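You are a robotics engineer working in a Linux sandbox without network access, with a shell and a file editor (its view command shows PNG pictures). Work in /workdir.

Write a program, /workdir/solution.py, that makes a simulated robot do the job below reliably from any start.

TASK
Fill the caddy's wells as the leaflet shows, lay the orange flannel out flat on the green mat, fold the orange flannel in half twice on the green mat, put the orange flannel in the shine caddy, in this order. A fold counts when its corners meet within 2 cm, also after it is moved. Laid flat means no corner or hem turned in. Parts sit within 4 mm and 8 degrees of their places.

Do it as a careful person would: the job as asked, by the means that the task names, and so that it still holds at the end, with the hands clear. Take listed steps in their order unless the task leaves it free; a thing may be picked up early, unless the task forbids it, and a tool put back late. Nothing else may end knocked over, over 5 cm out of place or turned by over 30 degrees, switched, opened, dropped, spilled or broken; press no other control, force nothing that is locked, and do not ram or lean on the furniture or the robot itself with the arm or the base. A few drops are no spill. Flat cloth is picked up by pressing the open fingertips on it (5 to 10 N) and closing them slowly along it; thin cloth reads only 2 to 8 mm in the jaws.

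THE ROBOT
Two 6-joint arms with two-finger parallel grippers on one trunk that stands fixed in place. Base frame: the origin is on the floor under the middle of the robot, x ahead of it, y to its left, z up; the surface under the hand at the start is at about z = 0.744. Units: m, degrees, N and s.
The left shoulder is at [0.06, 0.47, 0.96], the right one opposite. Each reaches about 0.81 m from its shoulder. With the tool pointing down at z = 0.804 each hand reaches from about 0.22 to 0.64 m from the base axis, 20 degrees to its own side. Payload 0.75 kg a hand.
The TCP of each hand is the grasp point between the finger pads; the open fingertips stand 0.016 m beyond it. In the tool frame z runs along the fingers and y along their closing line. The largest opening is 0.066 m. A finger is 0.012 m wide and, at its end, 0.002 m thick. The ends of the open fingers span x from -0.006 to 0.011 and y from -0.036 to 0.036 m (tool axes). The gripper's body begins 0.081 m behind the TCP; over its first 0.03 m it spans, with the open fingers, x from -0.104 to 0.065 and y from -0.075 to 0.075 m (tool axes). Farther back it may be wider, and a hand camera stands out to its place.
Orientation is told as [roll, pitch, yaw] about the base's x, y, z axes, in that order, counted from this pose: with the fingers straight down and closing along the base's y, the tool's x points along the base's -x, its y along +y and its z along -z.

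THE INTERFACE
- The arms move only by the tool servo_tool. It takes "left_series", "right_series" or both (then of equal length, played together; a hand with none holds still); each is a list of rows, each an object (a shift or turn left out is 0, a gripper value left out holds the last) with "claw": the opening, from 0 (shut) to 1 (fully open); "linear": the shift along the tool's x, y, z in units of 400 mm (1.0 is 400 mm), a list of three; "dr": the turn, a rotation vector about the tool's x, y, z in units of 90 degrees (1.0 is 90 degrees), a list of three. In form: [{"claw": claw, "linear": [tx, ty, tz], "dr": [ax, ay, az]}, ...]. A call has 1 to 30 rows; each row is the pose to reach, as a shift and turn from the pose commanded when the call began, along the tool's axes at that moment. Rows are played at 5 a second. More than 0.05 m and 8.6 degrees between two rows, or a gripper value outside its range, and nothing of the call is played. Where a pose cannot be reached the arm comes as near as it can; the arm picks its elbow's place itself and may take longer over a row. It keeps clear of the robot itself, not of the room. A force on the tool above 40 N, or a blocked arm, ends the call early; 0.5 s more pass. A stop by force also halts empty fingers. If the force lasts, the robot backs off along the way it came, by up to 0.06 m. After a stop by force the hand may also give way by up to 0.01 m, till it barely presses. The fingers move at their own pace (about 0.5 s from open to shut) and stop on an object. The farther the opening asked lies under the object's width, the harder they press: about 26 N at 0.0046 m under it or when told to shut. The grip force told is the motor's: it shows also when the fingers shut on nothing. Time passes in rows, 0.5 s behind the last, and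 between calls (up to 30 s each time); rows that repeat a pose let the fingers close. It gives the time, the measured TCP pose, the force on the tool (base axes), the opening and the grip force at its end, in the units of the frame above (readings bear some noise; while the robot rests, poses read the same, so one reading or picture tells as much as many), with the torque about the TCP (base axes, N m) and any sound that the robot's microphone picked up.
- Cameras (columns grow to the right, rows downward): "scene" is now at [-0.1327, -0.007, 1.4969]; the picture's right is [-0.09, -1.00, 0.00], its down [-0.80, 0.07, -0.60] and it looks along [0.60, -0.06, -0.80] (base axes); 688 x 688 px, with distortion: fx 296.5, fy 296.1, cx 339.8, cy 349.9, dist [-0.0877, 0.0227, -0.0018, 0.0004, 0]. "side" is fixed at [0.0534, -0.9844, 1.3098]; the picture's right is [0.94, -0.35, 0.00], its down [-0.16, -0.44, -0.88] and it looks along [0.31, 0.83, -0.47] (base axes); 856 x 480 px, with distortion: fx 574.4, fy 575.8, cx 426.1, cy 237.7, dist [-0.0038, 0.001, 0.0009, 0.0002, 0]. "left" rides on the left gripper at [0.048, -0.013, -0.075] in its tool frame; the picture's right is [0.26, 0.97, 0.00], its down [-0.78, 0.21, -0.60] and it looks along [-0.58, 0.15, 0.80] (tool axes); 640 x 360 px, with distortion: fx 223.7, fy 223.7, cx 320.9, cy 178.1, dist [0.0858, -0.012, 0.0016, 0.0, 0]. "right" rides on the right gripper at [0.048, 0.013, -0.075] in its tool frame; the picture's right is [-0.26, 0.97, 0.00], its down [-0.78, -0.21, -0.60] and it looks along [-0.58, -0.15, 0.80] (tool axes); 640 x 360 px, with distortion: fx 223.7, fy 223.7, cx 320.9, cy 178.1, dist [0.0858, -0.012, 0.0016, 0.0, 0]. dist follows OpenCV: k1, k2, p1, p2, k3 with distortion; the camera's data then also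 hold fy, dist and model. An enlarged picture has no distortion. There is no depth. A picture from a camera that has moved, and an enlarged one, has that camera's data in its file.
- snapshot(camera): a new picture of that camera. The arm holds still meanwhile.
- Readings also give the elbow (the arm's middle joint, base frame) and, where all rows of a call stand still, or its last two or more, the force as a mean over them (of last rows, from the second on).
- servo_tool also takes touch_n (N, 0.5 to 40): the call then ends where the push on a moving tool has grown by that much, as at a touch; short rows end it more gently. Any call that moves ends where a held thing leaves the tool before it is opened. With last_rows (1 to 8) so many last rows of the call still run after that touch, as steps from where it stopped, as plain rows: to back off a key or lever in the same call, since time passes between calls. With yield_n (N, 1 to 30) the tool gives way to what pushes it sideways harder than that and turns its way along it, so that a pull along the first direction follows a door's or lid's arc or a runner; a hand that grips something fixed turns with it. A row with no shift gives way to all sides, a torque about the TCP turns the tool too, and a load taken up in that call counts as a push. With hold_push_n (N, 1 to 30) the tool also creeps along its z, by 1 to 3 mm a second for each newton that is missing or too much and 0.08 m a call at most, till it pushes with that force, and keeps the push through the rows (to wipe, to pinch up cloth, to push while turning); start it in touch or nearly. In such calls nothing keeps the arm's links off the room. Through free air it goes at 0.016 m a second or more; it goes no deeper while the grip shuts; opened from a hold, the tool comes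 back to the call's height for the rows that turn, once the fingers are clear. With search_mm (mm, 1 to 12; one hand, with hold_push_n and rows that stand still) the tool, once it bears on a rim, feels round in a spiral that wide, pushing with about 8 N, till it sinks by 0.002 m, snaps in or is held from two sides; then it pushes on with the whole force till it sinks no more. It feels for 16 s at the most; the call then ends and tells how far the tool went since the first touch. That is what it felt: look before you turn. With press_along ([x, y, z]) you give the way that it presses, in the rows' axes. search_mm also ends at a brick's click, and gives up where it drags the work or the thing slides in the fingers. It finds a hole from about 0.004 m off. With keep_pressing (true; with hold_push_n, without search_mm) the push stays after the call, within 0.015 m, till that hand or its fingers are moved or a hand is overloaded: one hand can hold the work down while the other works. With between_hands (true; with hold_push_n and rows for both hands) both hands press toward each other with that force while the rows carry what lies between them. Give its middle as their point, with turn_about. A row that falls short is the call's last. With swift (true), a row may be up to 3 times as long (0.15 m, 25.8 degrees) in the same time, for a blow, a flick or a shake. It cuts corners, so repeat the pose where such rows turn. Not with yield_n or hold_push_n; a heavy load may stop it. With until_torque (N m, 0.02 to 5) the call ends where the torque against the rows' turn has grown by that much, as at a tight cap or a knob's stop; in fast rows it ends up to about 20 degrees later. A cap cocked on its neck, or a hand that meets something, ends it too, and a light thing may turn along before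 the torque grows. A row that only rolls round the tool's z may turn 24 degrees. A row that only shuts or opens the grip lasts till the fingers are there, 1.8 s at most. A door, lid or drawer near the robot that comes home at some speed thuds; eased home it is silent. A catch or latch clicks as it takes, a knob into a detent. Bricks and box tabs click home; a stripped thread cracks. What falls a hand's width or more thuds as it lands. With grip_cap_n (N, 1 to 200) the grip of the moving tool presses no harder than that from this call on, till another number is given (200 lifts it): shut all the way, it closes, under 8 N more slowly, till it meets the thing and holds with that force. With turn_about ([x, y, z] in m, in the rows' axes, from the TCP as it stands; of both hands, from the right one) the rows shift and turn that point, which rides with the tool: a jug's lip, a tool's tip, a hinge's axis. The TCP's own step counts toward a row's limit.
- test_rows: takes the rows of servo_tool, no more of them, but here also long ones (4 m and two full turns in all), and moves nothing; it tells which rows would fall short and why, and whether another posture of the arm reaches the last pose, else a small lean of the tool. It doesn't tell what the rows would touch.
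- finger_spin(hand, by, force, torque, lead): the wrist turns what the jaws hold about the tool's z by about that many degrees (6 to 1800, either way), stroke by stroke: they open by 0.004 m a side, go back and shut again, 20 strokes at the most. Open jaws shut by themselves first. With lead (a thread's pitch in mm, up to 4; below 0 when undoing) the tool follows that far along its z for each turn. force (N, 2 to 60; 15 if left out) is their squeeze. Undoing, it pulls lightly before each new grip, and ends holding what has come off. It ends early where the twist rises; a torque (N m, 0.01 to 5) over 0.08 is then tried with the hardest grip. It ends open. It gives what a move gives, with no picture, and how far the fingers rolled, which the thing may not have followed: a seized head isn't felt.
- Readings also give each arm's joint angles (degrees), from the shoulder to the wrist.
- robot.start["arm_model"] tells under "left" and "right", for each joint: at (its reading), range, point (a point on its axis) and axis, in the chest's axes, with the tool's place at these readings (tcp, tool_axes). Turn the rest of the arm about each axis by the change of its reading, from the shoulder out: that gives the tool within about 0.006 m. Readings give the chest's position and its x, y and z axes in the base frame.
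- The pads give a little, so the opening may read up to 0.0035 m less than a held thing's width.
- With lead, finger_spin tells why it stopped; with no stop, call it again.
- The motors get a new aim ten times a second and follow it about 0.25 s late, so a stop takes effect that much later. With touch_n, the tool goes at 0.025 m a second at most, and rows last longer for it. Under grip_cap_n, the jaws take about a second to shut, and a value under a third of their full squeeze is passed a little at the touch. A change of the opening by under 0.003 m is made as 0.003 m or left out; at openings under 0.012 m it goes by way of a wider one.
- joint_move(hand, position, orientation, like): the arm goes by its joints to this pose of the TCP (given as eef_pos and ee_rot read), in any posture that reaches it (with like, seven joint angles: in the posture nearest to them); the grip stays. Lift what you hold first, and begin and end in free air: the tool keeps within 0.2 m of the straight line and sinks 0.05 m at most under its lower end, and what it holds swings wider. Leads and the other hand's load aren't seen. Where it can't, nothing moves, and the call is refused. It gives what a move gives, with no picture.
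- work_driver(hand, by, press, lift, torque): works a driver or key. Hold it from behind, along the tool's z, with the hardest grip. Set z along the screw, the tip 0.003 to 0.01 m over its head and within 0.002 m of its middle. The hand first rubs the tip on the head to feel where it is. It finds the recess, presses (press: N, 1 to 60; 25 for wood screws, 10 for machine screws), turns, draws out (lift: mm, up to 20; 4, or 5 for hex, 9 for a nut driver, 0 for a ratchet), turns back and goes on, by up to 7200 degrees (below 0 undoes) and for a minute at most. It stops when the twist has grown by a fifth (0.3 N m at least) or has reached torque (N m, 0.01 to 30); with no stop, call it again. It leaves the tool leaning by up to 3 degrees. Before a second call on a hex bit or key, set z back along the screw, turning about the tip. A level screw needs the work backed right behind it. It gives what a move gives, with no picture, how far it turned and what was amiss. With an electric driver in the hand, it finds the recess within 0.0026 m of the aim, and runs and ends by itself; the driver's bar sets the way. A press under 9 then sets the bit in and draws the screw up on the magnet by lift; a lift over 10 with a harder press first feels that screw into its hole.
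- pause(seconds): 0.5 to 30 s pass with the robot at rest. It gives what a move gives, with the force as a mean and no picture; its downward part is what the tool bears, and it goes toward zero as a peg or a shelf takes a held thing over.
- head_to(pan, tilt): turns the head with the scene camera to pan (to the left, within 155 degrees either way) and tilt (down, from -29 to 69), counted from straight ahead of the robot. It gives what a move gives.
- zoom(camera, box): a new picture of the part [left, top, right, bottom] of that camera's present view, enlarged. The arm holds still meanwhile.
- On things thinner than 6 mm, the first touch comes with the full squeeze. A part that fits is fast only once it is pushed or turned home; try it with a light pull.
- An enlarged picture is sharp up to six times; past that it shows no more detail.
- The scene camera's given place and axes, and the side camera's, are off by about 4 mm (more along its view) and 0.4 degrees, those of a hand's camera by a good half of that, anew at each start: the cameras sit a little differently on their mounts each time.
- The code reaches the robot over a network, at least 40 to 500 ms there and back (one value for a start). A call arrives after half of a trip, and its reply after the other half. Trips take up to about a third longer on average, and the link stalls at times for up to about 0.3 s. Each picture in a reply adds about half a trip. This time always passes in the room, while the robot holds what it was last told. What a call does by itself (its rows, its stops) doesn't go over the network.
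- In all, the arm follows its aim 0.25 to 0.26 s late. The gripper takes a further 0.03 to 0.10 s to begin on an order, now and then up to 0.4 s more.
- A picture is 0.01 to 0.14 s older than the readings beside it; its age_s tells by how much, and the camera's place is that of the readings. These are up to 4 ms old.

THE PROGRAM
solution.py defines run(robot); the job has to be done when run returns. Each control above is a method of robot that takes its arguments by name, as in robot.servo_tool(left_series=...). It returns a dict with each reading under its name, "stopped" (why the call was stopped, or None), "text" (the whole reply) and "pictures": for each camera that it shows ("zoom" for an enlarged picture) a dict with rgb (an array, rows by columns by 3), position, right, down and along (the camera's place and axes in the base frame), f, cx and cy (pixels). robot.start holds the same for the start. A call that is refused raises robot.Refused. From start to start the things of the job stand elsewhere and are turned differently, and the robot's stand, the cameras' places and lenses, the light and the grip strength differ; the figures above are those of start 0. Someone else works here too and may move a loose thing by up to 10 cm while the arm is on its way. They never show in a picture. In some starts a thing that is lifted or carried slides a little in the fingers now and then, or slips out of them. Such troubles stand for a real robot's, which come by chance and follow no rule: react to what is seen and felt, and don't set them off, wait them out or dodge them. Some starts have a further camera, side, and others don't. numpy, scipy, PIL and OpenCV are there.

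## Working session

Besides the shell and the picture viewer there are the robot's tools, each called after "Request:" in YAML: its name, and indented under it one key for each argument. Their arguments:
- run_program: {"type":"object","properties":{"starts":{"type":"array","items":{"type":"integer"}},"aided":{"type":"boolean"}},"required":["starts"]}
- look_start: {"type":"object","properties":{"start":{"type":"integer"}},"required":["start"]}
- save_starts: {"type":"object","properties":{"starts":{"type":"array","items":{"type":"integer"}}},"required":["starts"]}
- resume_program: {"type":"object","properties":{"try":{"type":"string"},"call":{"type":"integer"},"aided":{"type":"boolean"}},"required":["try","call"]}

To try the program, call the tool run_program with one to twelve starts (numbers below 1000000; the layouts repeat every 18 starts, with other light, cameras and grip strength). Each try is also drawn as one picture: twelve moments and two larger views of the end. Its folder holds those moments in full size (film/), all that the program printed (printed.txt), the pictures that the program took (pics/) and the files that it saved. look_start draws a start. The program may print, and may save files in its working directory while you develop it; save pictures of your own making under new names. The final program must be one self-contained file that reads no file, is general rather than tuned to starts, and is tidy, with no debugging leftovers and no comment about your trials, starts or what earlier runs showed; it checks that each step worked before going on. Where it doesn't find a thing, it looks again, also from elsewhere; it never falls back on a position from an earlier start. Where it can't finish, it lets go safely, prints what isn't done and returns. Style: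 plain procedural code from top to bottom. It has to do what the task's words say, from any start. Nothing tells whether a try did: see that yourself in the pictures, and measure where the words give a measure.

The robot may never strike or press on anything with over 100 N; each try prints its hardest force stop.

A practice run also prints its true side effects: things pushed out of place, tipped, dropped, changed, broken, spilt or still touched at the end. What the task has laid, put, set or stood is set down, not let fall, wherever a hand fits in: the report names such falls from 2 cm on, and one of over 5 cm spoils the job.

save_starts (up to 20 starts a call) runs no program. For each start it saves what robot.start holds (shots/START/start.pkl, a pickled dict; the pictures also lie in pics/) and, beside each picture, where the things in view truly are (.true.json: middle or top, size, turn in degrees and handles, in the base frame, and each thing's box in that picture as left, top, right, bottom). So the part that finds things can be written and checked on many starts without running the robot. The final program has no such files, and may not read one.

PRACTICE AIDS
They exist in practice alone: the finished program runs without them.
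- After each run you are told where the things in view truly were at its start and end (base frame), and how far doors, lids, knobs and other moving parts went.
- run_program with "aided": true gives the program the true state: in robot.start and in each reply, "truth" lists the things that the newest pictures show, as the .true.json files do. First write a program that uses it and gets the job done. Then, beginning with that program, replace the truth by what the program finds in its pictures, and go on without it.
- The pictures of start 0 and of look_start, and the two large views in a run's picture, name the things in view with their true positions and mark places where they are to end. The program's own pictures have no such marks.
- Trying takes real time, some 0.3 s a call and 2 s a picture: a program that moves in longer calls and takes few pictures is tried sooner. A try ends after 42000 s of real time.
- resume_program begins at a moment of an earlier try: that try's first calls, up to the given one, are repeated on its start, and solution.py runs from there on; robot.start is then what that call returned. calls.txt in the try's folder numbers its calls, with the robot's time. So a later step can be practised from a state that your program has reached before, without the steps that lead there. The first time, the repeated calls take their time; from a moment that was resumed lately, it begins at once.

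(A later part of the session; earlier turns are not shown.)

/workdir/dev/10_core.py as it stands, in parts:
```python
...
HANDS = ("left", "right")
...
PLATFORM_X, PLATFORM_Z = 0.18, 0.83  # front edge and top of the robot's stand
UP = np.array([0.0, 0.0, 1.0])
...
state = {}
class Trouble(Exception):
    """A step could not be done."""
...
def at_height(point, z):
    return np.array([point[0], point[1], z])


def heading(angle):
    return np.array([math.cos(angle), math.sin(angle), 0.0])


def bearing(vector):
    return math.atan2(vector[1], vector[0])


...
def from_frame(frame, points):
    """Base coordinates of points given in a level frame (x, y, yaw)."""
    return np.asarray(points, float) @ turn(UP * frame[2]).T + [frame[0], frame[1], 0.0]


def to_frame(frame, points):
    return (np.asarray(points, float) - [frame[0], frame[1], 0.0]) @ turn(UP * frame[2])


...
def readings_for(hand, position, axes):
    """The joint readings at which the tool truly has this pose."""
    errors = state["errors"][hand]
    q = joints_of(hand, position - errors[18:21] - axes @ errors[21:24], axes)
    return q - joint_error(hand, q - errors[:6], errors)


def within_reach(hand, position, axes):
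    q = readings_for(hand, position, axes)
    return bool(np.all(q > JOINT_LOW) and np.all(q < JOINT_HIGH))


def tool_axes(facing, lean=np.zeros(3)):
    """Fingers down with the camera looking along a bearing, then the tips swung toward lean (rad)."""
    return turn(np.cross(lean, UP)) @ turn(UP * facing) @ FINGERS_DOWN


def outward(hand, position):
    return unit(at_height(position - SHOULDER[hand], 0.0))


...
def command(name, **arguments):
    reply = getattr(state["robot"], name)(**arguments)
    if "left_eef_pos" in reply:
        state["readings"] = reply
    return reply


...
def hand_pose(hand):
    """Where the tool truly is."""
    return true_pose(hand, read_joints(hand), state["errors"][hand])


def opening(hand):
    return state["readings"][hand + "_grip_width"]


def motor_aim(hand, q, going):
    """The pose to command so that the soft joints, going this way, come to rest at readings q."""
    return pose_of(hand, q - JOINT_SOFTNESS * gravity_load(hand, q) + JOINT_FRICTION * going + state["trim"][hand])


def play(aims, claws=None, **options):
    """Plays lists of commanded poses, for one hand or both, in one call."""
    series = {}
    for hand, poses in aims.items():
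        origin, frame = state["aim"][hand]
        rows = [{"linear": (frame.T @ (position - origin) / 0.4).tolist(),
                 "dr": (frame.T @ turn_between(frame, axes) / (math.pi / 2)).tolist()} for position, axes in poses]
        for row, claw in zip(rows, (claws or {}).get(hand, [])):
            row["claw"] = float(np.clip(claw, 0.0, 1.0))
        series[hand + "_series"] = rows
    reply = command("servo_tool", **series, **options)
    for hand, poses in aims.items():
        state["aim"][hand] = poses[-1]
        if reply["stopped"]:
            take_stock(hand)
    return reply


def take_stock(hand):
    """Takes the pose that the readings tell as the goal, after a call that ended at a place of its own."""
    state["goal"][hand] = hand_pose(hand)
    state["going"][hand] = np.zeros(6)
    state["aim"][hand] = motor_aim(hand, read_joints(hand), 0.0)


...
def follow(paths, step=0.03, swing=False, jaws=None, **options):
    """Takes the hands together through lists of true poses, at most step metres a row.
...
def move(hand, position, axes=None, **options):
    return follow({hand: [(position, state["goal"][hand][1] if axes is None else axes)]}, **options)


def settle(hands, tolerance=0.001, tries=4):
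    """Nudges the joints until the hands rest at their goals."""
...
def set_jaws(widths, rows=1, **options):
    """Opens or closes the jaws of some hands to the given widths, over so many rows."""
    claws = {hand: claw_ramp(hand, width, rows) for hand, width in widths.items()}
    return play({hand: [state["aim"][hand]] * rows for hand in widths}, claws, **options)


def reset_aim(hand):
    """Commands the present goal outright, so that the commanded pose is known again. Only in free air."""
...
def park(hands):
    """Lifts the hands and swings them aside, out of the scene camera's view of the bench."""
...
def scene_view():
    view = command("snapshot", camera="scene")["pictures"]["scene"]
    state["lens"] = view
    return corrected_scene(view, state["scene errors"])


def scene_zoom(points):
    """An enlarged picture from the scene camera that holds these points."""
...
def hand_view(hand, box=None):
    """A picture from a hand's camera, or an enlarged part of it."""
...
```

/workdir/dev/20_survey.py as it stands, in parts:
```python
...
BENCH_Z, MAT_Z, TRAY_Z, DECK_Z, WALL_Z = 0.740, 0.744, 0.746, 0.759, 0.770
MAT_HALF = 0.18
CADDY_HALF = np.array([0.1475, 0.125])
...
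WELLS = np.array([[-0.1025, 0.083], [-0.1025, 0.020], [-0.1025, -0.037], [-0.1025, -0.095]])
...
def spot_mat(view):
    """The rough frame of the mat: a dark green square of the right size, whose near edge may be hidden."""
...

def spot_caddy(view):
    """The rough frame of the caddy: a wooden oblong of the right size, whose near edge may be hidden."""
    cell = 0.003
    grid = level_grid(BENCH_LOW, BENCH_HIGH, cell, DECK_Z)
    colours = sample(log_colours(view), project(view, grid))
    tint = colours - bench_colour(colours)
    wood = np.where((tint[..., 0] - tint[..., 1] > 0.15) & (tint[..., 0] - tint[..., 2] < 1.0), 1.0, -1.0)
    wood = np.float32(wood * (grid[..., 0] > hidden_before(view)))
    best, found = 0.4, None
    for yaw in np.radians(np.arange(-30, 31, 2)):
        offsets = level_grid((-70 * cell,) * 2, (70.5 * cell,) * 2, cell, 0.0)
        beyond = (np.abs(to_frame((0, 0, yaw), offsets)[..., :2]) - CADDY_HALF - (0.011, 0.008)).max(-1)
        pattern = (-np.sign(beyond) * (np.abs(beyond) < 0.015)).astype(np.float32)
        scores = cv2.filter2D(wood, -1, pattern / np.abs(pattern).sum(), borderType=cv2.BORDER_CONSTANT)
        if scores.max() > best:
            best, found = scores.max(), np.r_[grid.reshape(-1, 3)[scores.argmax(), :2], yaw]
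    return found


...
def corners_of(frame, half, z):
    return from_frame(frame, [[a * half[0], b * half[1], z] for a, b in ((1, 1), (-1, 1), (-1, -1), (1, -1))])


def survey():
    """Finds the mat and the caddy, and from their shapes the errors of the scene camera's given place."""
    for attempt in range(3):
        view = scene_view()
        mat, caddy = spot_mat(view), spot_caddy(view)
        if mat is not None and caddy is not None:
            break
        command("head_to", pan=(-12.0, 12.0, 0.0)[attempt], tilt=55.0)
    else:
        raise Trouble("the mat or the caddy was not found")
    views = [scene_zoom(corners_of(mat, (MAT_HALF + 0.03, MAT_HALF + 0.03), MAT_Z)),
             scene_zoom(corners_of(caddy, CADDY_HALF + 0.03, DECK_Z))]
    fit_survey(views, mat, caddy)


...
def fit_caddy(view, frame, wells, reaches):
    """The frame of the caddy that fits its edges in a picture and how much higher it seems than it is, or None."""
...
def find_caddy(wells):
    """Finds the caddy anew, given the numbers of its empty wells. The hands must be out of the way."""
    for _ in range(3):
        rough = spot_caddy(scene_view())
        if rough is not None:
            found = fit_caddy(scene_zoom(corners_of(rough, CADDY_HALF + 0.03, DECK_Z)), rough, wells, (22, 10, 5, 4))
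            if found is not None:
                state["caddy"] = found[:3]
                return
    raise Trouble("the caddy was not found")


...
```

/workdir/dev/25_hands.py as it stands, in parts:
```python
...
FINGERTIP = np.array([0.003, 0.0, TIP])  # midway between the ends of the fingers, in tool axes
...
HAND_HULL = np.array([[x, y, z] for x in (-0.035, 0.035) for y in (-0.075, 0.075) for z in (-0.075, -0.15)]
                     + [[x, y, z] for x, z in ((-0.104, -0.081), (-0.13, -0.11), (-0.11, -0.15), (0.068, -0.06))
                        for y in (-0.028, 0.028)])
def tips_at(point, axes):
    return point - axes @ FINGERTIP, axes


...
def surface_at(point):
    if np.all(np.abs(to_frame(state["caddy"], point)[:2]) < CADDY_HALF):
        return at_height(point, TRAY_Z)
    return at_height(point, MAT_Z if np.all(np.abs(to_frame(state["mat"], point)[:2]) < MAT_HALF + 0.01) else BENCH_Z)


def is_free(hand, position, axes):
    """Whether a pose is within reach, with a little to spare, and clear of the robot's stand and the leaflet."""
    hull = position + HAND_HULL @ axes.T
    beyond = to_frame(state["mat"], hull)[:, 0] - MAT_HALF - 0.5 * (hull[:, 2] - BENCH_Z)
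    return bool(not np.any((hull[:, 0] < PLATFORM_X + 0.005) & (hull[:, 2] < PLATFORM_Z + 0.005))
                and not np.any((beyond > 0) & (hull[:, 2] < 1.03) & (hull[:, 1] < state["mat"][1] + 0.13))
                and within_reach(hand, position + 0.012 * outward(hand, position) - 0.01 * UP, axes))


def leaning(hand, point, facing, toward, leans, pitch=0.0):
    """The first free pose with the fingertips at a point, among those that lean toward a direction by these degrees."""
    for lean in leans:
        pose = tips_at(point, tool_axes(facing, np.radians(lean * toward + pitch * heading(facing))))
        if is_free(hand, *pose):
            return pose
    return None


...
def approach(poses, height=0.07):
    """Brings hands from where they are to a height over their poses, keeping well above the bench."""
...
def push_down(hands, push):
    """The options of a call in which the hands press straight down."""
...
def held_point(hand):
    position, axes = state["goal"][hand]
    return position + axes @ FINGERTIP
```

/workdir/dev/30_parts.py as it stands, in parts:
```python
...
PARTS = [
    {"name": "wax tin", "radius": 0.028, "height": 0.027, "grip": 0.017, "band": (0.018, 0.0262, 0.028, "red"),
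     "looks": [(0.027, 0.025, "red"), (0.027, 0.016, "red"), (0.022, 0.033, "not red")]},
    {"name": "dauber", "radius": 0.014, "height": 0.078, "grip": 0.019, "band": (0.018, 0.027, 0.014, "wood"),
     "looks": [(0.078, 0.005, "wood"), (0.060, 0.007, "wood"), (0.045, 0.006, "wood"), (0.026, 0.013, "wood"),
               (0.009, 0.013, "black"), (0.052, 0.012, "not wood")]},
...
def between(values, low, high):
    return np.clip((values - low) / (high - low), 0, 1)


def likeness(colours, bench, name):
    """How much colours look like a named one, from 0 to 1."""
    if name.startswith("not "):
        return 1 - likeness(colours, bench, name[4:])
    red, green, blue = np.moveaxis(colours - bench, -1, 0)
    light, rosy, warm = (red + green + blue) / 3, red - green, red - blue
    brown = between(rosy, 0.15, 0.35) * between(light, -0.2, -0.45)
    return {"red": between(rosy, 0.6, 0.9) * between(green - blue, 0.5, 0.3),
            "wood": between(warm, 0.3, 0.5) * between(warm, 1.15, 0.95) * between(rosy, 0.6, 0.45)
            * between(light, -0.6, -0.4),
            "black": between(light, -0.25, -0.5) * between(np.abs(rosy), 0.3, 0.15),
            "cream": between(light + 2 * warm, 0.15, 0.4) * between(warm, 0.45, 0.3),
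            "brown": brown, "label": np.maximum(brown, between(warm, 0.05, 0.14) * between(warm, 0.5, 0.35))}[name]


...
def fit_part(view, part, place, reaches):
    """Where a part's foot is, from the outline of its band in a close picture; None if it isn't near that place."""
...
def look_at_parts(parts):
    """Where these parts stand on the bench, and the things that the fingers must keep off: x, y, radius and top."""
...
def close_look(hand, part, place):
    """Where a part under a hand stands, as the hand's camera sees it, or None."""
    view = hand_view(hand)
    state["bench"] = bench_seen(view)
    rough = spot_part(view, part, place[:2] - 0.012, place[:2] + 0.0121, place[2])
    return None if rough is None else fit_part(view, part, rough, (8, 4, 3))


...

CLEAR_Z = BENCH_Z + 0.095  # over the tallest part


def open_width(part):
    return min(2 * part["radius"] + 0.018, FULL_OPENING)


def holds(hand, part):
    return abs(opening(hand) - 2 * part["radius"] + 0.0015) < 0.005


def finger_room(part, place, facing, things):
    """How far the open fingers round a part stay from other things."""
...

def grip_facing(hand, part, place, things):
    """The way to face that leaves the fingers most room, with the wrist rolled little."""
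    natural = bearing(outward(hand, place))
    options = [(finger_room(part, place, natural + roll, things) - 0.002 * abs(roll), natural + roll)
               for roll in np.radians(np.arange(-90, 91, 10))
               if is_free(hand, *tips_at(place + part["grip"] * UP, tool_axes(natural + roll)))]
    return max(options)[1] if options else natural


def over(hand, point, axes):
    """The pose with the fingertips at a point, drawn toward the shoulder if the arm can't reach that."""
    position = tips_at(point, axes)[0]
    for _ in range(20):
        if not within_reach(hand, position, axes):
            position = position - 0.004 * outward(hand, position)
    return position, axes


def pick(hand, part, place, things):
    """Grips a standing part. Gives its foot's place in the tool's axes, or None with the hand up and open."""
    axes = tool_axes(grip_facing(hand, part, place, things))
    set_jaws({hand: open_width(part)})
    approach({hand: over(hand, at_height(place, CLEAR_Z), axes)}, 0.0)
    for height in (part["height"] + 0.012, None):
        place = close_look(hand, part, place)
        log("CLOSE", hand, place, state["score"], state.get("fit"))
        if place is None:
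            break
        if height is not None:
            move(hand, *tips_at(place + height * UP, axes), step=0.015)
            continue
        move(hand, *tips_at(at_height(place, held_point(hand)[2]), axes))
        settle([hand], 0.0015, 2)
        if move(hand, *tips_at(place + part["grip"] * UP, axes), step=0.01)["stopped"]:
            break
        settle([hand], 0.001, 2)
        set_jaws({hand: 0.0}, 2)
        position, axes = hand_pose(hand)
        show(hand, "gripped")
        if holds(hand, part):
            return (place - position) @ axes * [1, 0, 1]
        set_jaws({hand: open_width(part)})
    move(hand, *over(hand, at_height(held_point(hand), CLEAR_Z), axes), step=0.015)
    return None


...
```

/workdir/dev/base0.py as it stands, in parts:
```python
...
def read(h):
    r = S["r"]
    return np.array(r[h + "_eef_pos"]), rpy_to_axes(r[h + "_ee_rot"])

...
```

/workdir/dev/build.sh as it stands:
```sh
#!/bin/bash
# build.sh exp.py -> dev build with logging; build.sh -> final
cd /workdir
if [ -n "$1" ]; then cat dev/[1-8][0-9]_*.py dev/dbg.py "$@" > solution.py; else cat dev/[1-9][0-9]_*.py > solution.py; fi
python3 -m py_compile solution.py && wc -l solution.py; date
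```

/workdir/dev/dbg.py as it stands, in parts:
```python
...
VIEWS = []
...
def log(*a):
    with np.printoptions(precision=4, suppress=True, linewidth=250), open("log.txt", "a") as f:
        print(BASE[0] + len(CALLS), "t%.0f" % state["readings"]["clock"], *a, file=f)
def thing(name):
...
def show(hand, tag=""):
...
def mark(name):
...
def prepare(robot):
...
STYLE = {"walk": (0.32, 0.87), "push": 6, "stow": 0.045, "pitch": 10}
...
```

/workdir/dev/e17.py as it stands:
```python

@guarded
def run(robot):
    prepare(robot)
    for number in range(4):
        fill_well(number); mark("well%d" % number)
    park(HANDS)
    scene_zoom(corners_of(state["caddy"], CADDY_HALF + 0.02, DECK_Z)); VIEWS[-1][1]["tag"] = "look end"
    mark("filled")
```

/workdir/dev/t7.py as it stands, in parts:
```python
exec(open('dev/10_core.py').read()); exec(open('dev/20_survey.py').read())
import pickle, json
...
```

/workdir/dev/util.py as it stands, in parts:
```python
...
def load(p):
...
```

```bash
cd /workdir && python3 - <<'E'
import re
def sub(path, a, b, n=1):
    s=open(path).read(); assert s.count(a)>=1, (path,a); open(path,'w').write(s.replace(a,b) if n==0 else s.replace(a,b,n))
sub('dev/10_core.py','''        if reply["stopped"]:
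            take_stock(hand)
    return reply''','''        if reply["stopped"] or hand + " hand out of reach" in reply["text"]:
            take_stock(hand)
    return reply''')
sub('dev/20_survey.py','''def spot_caddy(view):
    """The rough frame of the caddy: a wooden oblong of the right size, whose near edge may be hidden."""''','''def spot_caddy(view, mat):
    """The rough frame of the caddy: a wooden oblong of the right size beside the mat. Its near edge may be hidden."""''')
sub('dev/20_survey.py','''borderType=cv2.BORDER_CONSTANT)
''','''borderType=cv2.BORDER_CONSTANT)
        scores *= np.linalg.norm(grid[..., :2] - mat[:2], axis=-1) < 0.47
''')
sub('dev/20_survey.py','''        mat, caddy = spot_mat(view), spot_caddy(view)
        if mat is not None and caddy is not None:''','''        mat = spot_mat(view)
        caddy = None if mat is None else spot_caddy(view, mat)
        if caddy is not None:''')
sub('dev/20_survey.py','spot_caddy(scene_view())','spot_caddy(scene_view(), state["mat"])')
s=open('dev/25_hands.py').read()
a=s.index('def is_free'); b=s.index('def leaning')
s=s[:a]+'''def is_free(hand, position, axes, width=0.05):
    """Whether a pose is within reach, with a little to spare, and clear of the robot's stand and the leaflet."""
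    if not within_reach(hand, position + 0.012 * outward(hand, position) - 0.01 * UP, axes):
        return False
    shape = np.r_[HAND_HULL, [[x, y * (width / 2 + 0.027), -0.03] for x in (-0.012, 0.019) for y in (1, -1)]]
    aim = motor_aim(hand, readings_for(hand, position, axes), 0.0)
    hull = position + shape @ axes.T
    both = np.r_[hull, aim[0] + shape @ aim[1].T]
    beyond = to_frame(state["mat"], hull)[:, 0] - MAT_HALF - 0.5 * (hull[:, 2] - BENCH_Z)
    return bool(not np.any((both[:, 0] < PLATFORM_X) & (both[:, 2] < PLATFORM_Z))
                and not np.any((beyond > 0) & (hull[:, 2] < 1.03) & (hull[:, 1] < state["mat"][1] + 0.13)))


'''+s[b:]
open('dev/25_hands.py','w').write(s)

sub('dev/30_parts.py','"band": (0.018, 0.0262, 0.028, "red")','"band": (0.018, 0.0262, 0.028, "reddish")')
sub('dev/30_parts.py','''    return {"red": between(rosy, 0.6, 0.9) * between(green - blue, 0.5, 0.3),
''','''    return {"red": between(rosy, 0.45, 0.75) * between(green - blue, 0.5, 0.3), "reddish": between(rosy, 0.1, 0.35),
''')
s=open('dev/30_parts.py').read()
a=s.index('def grip_facing'); b=s.index('def over(')
s=s[:a]+'''def best_grip(hand, part, place, things, pitches):
    """The way to face and the pitch that leave the fingers round a part most room, with the wrist turned little."""
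    natural = bearing(outward(hand, place))
    options = sorted((0.002 * abs(roll) + 0.012 * abs(pitch) - finger_room(part, place, natural + roll, things),
                      natural + roll, pitch) for roll in np.radians(np.arange(-120, 121, 10)) for pitch in pitches)
    for _, facing, pitch in options:
        axes = tool_axes(facing, pitch * heading(facing))
        if is_free(hand, *tips_at(place + part["grip"] * UP, axes), open_width(part)):
            return axes, pitch
    return None, None


'''+s[b:]
open('dev/30_parts.py','w').write(s)
E
grep -n "out of reach" -r runs/*/log.txt | head -3; python3 - <<'E'
import pickle
for r in ['023_start12','024_start14','009_start12','022_start12']:
    c,v,s=pickle.load(open(f'/workdir/runs/{r}/log.pkl','rb'))
    for n,a,rep in c:
        if 'out of reach' in rep.get('text',''): print(r,n,rep['text'][:400].replace('\n',' | ')); break
E
```

```text
024_start14 servo_tool clock: 13.7 | left_eef_pos: [0.2317, 0.5602, 0.8139] | left_ee_rot: [-0.8, -1.4, 74.6] | left_wrist_force: [0.5, 3.3, 4.2] | left_ft_torque: [-0.07, 0.06, -0.07] | left_grip_width: 0.066 | left_finger_force: 0.0 | left_joint angles: [-27.2, -6.6, 0.0, 153.4, -0.9, 31.7, 48.1] | left_elbow: [0.0821, 0.4811, 1.2649] | left hand out of reach, approached as far as the arm can: row 3 (row 3: the arm would meet the robot
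```

```bash
cd /workdir && python3 - <<'E'
s=open('dev/30_parts.py').read()
a=s.index('def pick(hand')
s=s[:a]+'''def pick(hand, part, place, axes):
    """Grips a standing part. Gives its foot's place in the tool's axes, or None with the hand up and open."""
    set_jaws({hand: open_width(part)})
    approach({hand: over(hand, at_height(place, CLEAR_Z), axes)}, 0.0)
    for height in (part["height"] + 0.012, None):
        place = close_look(hand, part, place)
        log("CLOSE", hand, part["name"], place, state["score"], state.get("fit"), thing(part["name"])["centre"])
        if place is None:
            break
        if height is not None:
            move(hand, *tips_at(place + height * UP, axes), step=0.015)
            continue
        move(hand, *tips_at(at_height(place, held_point(hand)[2]), axes))
        settle([hand], 0.0015, 2)
        if move(hand, *tips_at(place + part["grip"] * UP, axes), step=0.01)["stopped"]:
            break
        settle([hand], 0.001, 2)
        set_jaws({hand: 0.0}, 2)
        position, axes = hand_pose(hand)
        show(hand, "gripped")
        if holds(hand, part):
            return (place - position) @ axes * [1, 0, 1]
        set_jaws({hand: open_width(part)})
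    move(hand, *over(hand, at_height(held_point(hand), CLEAR_Z), axes), step=0.015)
    return None


def carry(hand, foot, points, axes, **options):
    """Takes a held part's foot through points."""
    return follow({hand: [over(hand, point + axes @ (FINGERTIP - foot), axes) for point in points]}, **options)


def release(hand, part):
    set_jaws({hand: open_width(part)}, 2)
    move(hand, *over(hand, at_height(held_point(hand), CLEAR_Z + 0.01), state["goal"][hand][1]), step=0.015)


def stand_on_mat(hand, part, foot, spot, end_axes):
    """Carries a held part over the others and stands it at a spot. False if it was lost on the way."""
    position, axes = state["goal"][hand]
    carry(hand, foot, [at_height(position + axes @ foot, CLEAR_Z)], axes, step=0.02)
    if holds(hand, part):
        carry(hand, foot, [at_height(spot, CLEAR_Z)], end_axes, step=0.03)
    if holds(hand, part):
        carry(hand, foot, [spot + 0.015 * UP], end_axes, step=0.015)
        carry(hand, foot, [spot], end_axes, step=0.004)
    held = holds(hand, part)
    show(hand, "stood")
    release(hand, part)
    return held


def well_place(frame, number, z=TRAY_Z):
    return from_frame(frame, np.r_[WELLS[number], z])


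def insert(number, foot, end_axes):
    """Carries the part in the right hand to its well and sinks it in. Gives the well's place, or None."""
    part, hand = PARTS[number], "right"
    position, axes = state["goal"][hand]
    frame = np.r_[state["caddy"], 0.0]

    def well(z):
        return well_place(frame, number, z + frame[3])

    def foot_z():
        position, axes = hand_pose(hand)
        return (position + axes @ foot)[2] - frame[3]

    carry(hand, foot, [at_height(position + axes @ foot, CLEAR_Z)], axes, step=0.02)
    axes = end_axes
    carry(hand, foot, [well(CLEAR_Z)], axes, step=0.03)
    for height, reaches in ((0.03, (16, 8, 4)), (0.006, (6, 3, 3))):
        carry(hand, foot, [well(DECK_Z + height)], axes, step=0.015)
        view = hand_view(hand)
        frame = fit_caddy(view, frame[:3], range(number, 4), reaches)
        log("CADDY", frame, state["caddy"], opening(hand))
        if frame is None or not holds(hand, part):
            return None
        seen = fit_part(view, part, view["tool"][0] + view["tool"][1] @ foot, (8, 4, 3))
        log("INHAND", foot, seen is not None and (seen - view["tool"][0]) @ view["tool"][1], state.get("fit"))
    carry(hand, foot, [well(DECK_Z + 0.004)], axes)
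    settle([hand], 0.0005)
    show(hand, "over well")
    command("snapshot", camera="side") if False else hand_view(hand)
    log("TRUE OFF", np.array(thing(part["name"])["centre"]) - well_place(np.r_[thing("shine caddy").get("top", thing("shine caddy").get("centre"))[:2], 0], number))
    carry(hand, foot, [well(DECK_Z - 0.006)], axes, step=0.002)
    show(hand, "tried %.4f" % foot_z())
    if foot_z() > DECK_Z - 0.0035:
        reply = play({hand: [state["aim"][hand]] * 3}, search_mm=4, **push_down([hand], 6.0))
        log("SEARCH", reply["text"][-400:].replace("\\n", " "))
        take_stock(hand)
    else:
        carry(hand, foot, [well(TRAY_Z)], axes, step=0.003)
    show(hand, "seated %.4f" % foot_z())
    return well(TRAY_Z) if foot_z() < DECK_Z - 0.007 else None


def fill_well(number):
    """The left hand stands a part on the mat, where the right hand takes it to its well."""
    part = PARTS[number]
    spot = np.array([max(0.32, state["mat"][0] - 0.14), -0.015, MAT_Z])
    place = None
    for _ in range(STYLE.get("tries", 6)):
        if place is None:
            park(HANDS)
            find_caddy(range(number, 4))
            place, things = look_at_parts(PARTS[number:])
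            place = surface_at(place)
            log("SEEN", part["name"], place, thing(part["name"])["centre"], state["caddy"])
        seated = [np.r_[well_place(state["caddy"], k)[:2], PARTS[k]["radius"], TRAY_Z + PARTS[k]["height"]]
                  for k in range(number)]
        well_axes, pitch = best_grip("right", part, well_place(state["caddy"], number), seated, PITCHES)
        log("WELL GRIP", pitch, well_axes is not None and math.degrees(bearing(np.cross(well_axes[:, 1], UP))))
        if well_axes is None:
            break
        if best_grip("right", part, place, things, [pitch])[0] is None:
            axes, left_pitch = best_grip("left", part, place, things, PITCHES)
            if axes is None:
                break
            foot = pick("left", part, place, axes)
            stood = foot is not None and stand_on_mat("left", part, foot, spot,
                                                      best_grip("left", part, spot, things, [left_pitch])[0])
            place = spot if stood else None
            if place is None:
                continue
            park(["left"])
        axes = best_grip("right", part, place, things, [pitch])[0]
        foot, place = pick("right", part, place, axes), None
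        if foot is None:
            continue
        well = insert(number, foot, well_axes)
        if well is None:
            reset_aim("right")
            stand_on_mat("right", part, foot, spot, best_grip("right", part, spot, things, [pitch])[0])
            continue
        release("right", part)
        reset_aim("right")
        seen = close_look("right", part, well)
        log("CHECK", well, seen, state["score"], state["fit"], thing(part["name"]))
        if seen is not None and np.linalg.norm(seen - well) < 0.004:
            return
    raise Trouble(f"the {part['name']} is not in its well")
'''
s=s.replace('''CLEAR_Z = BENCH_Z + 0.095  # over the tallest part
''','''CLEAR_Z = BENCH_Z + 0.095  # over the tallest part
PITCHES = np.radians([0, -8, 8, -16, 16, 24, 32])
''').replace('    command("snapshot", camera="side") if False else hand_view(hand)\n','    hand_view(hand)\n')
open('dev/30_parts.py','w').write(s)
open('dev/e17.py','w').write('''
@guarded
def run(robot):
    prepare(robot)
    STYLE["tries"] = 2
    for number in range(4):
        try:
            fill_well(number)
        except Trouble as e:
            log("TROUBLE", e)
        mark("well%d" % number)
    park(HANDS)
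    scene_zoom(corners_of(state["caddy"], CADDY_HALF + 0.02, DECK_Z)); VIEWS[-1][1]["tag"] = "look end"
    mark("filled")
''')
E
python3 -c "
import json; t=json.load(open('/workdir/shots/1/pics/000_scene.true.json'))['things']
for x in t:
    if x['name'] in ('shine caddy','wax tin'): print(x)"
dev/build.sh dev/_cache.py dev/e17.py
```

```text
{'name': 'wax tin', 'centre': [0.344, 0.299, 0.753], 'size': [0.056, 0.056, 0.027], 'yaw': -88.0, 'tilt': 0, 'foot_top_z': [0.74, 0.767], 'box': [195, 346, 219, 370]}
{'name': 'shine caddy', 'centre': [0.485, -0.46, 0.756], 'size': [0.25, 0.295, 0.032], 'yaw': -90.0, 'tilt': 0, 'foot_top_z': [0.74, 0.772], 'box': [425, 253, 540, 344]}
1733 solution.py
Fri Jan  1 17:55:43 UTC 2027
```

Request:
run_program:
  starts: [1,14,7,12]
  aided: true

```text
start 1: the program ran to its end; ended at 184 s after 141 calls; force stops 0; side effects: none; picture: runs/026_start1/film.png
truly, at the start (base frame, m): wax tin middle [0.344, 0.299, 0.753], turned -88.0 degrees; dauber middle [0.312, 0.089, 0.779], turned -42.0 degrees; cream jar middle [0.4, 0.086, 0.764], turned -93.0 degrees; edge dye bottle middle [0.374, 0.156, 0.777], turned -101.0 degrees; orange flannel middle [0.636, 0.19, 0.753], its own corners [[0.668, 0.173, 0.741], [0.637, 0.086, 0.741], [0.622, 0.079, 0.749], [0.544, 0.26, 0.741]], 37% lying open; green mat top [0.495, -0.135, 0.744], turned -90.0 degrees; caddy top [0.525, -0.46, 0.746], turned -90.0 degrees; shine caddy middle [0.485, -0.46, 0.756], turned -90.0 degrees; leaflet middle [0.767, -0.334, 0.873], turned -96.0 degrees
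truly, at the end (base frame, m): wax tin middle [0.386, -0.1, 0.757], turned -116.0 degrees; dauber middle [0.381, -0.441, 0.785], turned -35.0 degrees; cream jar middle [0.4, 0.086, 0.764], turned -93.0 degrees; edge dye bottle middle [0.374, 0.156, 0.777], turned -101.0 degrees; orange flannel middle [0.636, 0.19, 0.753], its own corners [[0.668, 0.173, 0.741], [0.637, 0.086, 0.741], [0.622, 0.079, 0.749], [0.544, 0.26, 0.741]], 37% lying open; green mat top [0.495, -0.135, 0.744], turned -90.0 degrees; caddy top [0.525, -0.46, 0.746], turned -90.0 degrees; dark heel lift middle [0.394, 0.623, 0.761], turned 0.0 degrees; rubber top piece middle [0.394, 0.535, 0.762], turned 0.0 degrees; steel shank middle [0.43, 0.473, 0.76], turned 0.0 degrees; dark heel lift middle [0.494, 0.623, 0.761], turned 0.0 degrees; leather sole middle [0.495, 0.723, 0.768], turned 0.0 degrees; cork filler middle [0.497, 0.536, 0.76], turned 0.0 degrees; parts board middle [0.495, 0.615, 0.756], turned -90.0 degrees; shine caddy middle [0.485, -0.46, 0.756], turned -90.0 degrees; heel dowel middle [0.523, 0.475, 0.769], turned 0.0 degrees

start 14: the program ran to its end; ended at 163 s after 117 calls; force stops 0; side effects: none; picture: runs/026_start14/film.png
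truly, at the start (base frame, m): wax tin middle [0.238, 0.553, 0.753], turned 164.0 degrees; dauber middle [0.225, 0.315, 0.779], turned -136.0 degrees; cream jar middle [0.325, 0.525, 0.764], turned -42.0 degrees; edge dye bottle middle [0.285, 0.388, 0.777], turned -92.0 degrees; orange flannel middle [0.476, 0.44, 0.755], its own corners [[0.515, 0.427, 0.741], [0.477, 0.344, 0.741], [0.482, 0.336, 0.743], [0.403, 0.479, 0.742]], 37% lying open; green mat top [0.345, 0.065, 0.744], turned -90.0 degrees; caddy top [0.375, -0.26, 0.746], turned -90.0 degrees; shine caddy middle [0.335, -0.26, 0.756], turned -90.0 degrees; leaflet middle [0.627, -0.01, 0.873], turned -94.0 degrees; heel dowel middle [0.372, 0.675, 0.769], turned 0.0 degrees; heel dowel middle [0.417, 0.675, 0.769], turned 0.0 degrees; steel shank middle [0.28, 0.673, 0.76], turned 0.0 degrees; cork filler middle [0.347, 0.736, 0.76], turned 0.0 degrees
truly, at the end (base frame, m): wax tin middle [0.299, -0.072, 0.757], turned 97.0 degrees; dauber middle [0.225, 0.315, 0.779], turned -136.0 degrees; cream jar middle [0.325, 0.525, 0.764], turned -42.0 degrees; edge dye bottle middle [0.328, -0.014, 0.781], turned -137.0 degrees; orange flannel middle [0.476, 0.44, 0.755], its own corners [[0.515, 0.427, 0.741], [0.477, 0.344, 0.741], [0.482, 0.336, 0.743], [0.403, 0.479, 0.742]], 37% lying open; green mat top [0.345, 0.065, 0.744], turned -90.0 degrees; caddy top [0.375, -0.26, 0.746], turned -90.0 degrees; steel shank middle [0.28, 0.673, 0.76], turned 0.0 degrees; heel dowel middle [0.372, 0.675, 0.769], turned 0.0 degrees; rubber top piece middle [0.244, 0.735, 0.762], turned 0.0 degrees; toe half middle [0.378, -0.698, 0.761], turned 0.0 degrees; heel dowel middle [0.417, 0.675, 0.769], turned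 0.0 degrees; cork filler middle [0.347, 0.736, 0.76], turned 0.0 degrees; toe half middle [0.378, -0.782, 0.761], turned 0.0 degrees; toe plate middle [0.441, 0.735, 0.761], turned 0.0 degrees; dark heel lift middle [0.244, 0.823, 0.761], turned 0.0 degrees

start 7: the program ran to its end; ended at 207 s after 157 calls; force stops 0; side effects: none; picture: runs/026_start7/film.png
truly, at the start (base frame, m): wax tin middle [0.327, 0.327, 0.753], turned 171.0 degrees; dauber middle [0.307, 0.157, 0.779], turned -72.0 degrees; cream jar middle [0.402, 0.125, 0.764], turned -127.0 degrees; edge dye bottle middle [0.305, 0.067, 0.777], turned -38.0 degrees; orange flannel middle [0.548, 0.2, 0.755], its own corners [[0.584, 0.195, 0.741], [0.605, 0.104, 0.741], [0.622, 0.14, 0.743], [0.471, 0.199, 0.741]], 32% lying open; green mat top [0.445, -0.135, 0.744], turned -90.0 degrees; caddy top [0.475, -0.46, 0.746], turned -90.0 degrees; shine caddy middle [0.435, -0.46, 0.756], turned -90.0 degrees; leaflet middle [0.724, -0.276, 0.873], turned -93.0 degrees
truly, at the end (base frame, m): wax tin middle [0.33, -0.378, 0.759], turned 98.0 degrees; dauber middle [0.307, 0.157, 0.779], turned -72.0 degrees; cream jar middle [0.324, -0.024, 0.768], turned -143.0 degrees; edge dye bottle middle [0.305, 0.067, 0.777], turned -38.0 degrees; orange flannel middle [0.548, 0.2, 0.755], its own corners [[0.584, 0.195, 0.741], [0.605, 0.104, 0.741], [0.622, 0.14, 0.743], [0.471, 0.199, 0.741]], 32% lying open; green mat top [0.445, -0.135, 0.744], turned -90.0 degrees; caddy top [0.475, -0.46, 0.746], turned -90.0 degrees; dark heel lift middle [0.344, 0.623, 0.761], turned 0.0 degrees; rubber top piece middle [0.344, 0.535, 0.762], turned 0.0 degrees; dark heel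 lift middle [0.444, 0.623, 0.761], turned 0.0 degrees; steel shank middle [0.38, 0.473, 0.76], turned 0.0 degrees; cork filler middle [0.447, 0.536, 0.76], turned 0.0 degrees; leather sole middle [0.445, 0.723, 0.768], turned 0.0 degrees; parts board middle [0.445, 0.615, 0.756], turned -90.0 degrees; heel dowel middle [0.473, 0.475, 0.769], turned 0.0 degrees; shine caddy middle [0.435, -0.46, 0.756], turned -90.0 degrees

start 12: the program ran to its end; ended at 267 s after 178 calls; force stops 0; side effects: none; picture: runs/026_start12/film.png
truly, at the start (base frame, m): wax tin middle [0.24, 0.217, 0.753], turned 143.0 degrees; dauber middle [0.265, 0.424, 0.779], turned 169.0 degrees; cream jar middle [0.317, 0.267, 0.764], turned -90.0 degrees; edge dye bottle middle [0.333, 0.174, 0.777], turned -100.0 degrees; orange flannel middle [0.496, 0.279, 0.756], its own corners [[0.525, 0.268, 0.741], [0.498, 0.177, 0.741], [0.547, 0.194, 0.744], [0.43, 0.31, 0.741]], 29% lying open; green mat top [0.395, -0.085, 0.744], turned -90.0 degrees; caddy top [0.425, -0.41, 0.746], turned -90.0 degrees; steel shank middle [0.33, 0.523, 0.76], turned 0.0 degrees; heel dowel middle [0.423, 0.525, 0.769], turned 0.0 degrees; heel dowel middle [0.468, 0.525, 0.769], turned 0.0 degrees; cork filler middle [0.397, 0.586, 0.76], turned 0.0 degrees; rubber top piece middle [0.294, 0.585, 0.762], turned 0.0 degrees
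truly, at the end (base frame, m): wax tin middle [0.28, -0.328, 0.759], turned 99.0 degrees; dauber middle [0.322, -0.019, 0.783], turned 120.0 degrees; cream jar middle [0.317, 0.267, 0.764], turned -90.0 degrees; edge dye bottle middle [0.333, 0.174, 0.777], turned -100.0 degrees; orange flannel middle [0.496, 0.279, 0.756], its own corners [[0.525, 0.268, 0.741], [0.498, 0.177, 0.741], [0.547, 0.194, 0.744], [0.43, 0.31, 0.741]], 29% lying open; green mat top [0.395, -0.085, 0.744], turned -90.0 degrees; caddy top [0.425, -0.41, 0.746], turned -90.0 degrees; rubber top piece middle [0.294, 0.585, 0.762], turned 0.0 degrees; dark heel lift middle [0.294, 0.673, 0.761], turned 0.0 degrees; dark heel lift middle [0.394, 0.673, 0.761], turned 0.0 degrees; cork filler middle [0.397, 0.586, 0.76], turned 0.0 degrees; steel shank middle [0.33, 0.523, 0.76], turned 0.0 degrees; parts board middle [0.395, 0.665, 0.756], turned -90.0 degrees; heel dowel middle [0.423, 0.525, 0.769], turned 0.0 degrees; leather sole middle [0.395, 0.773, 0.768], turned 0.0 degrees; heel dowel middle [0.468, 0.525, 0.769], turned 0.0 degrees
```

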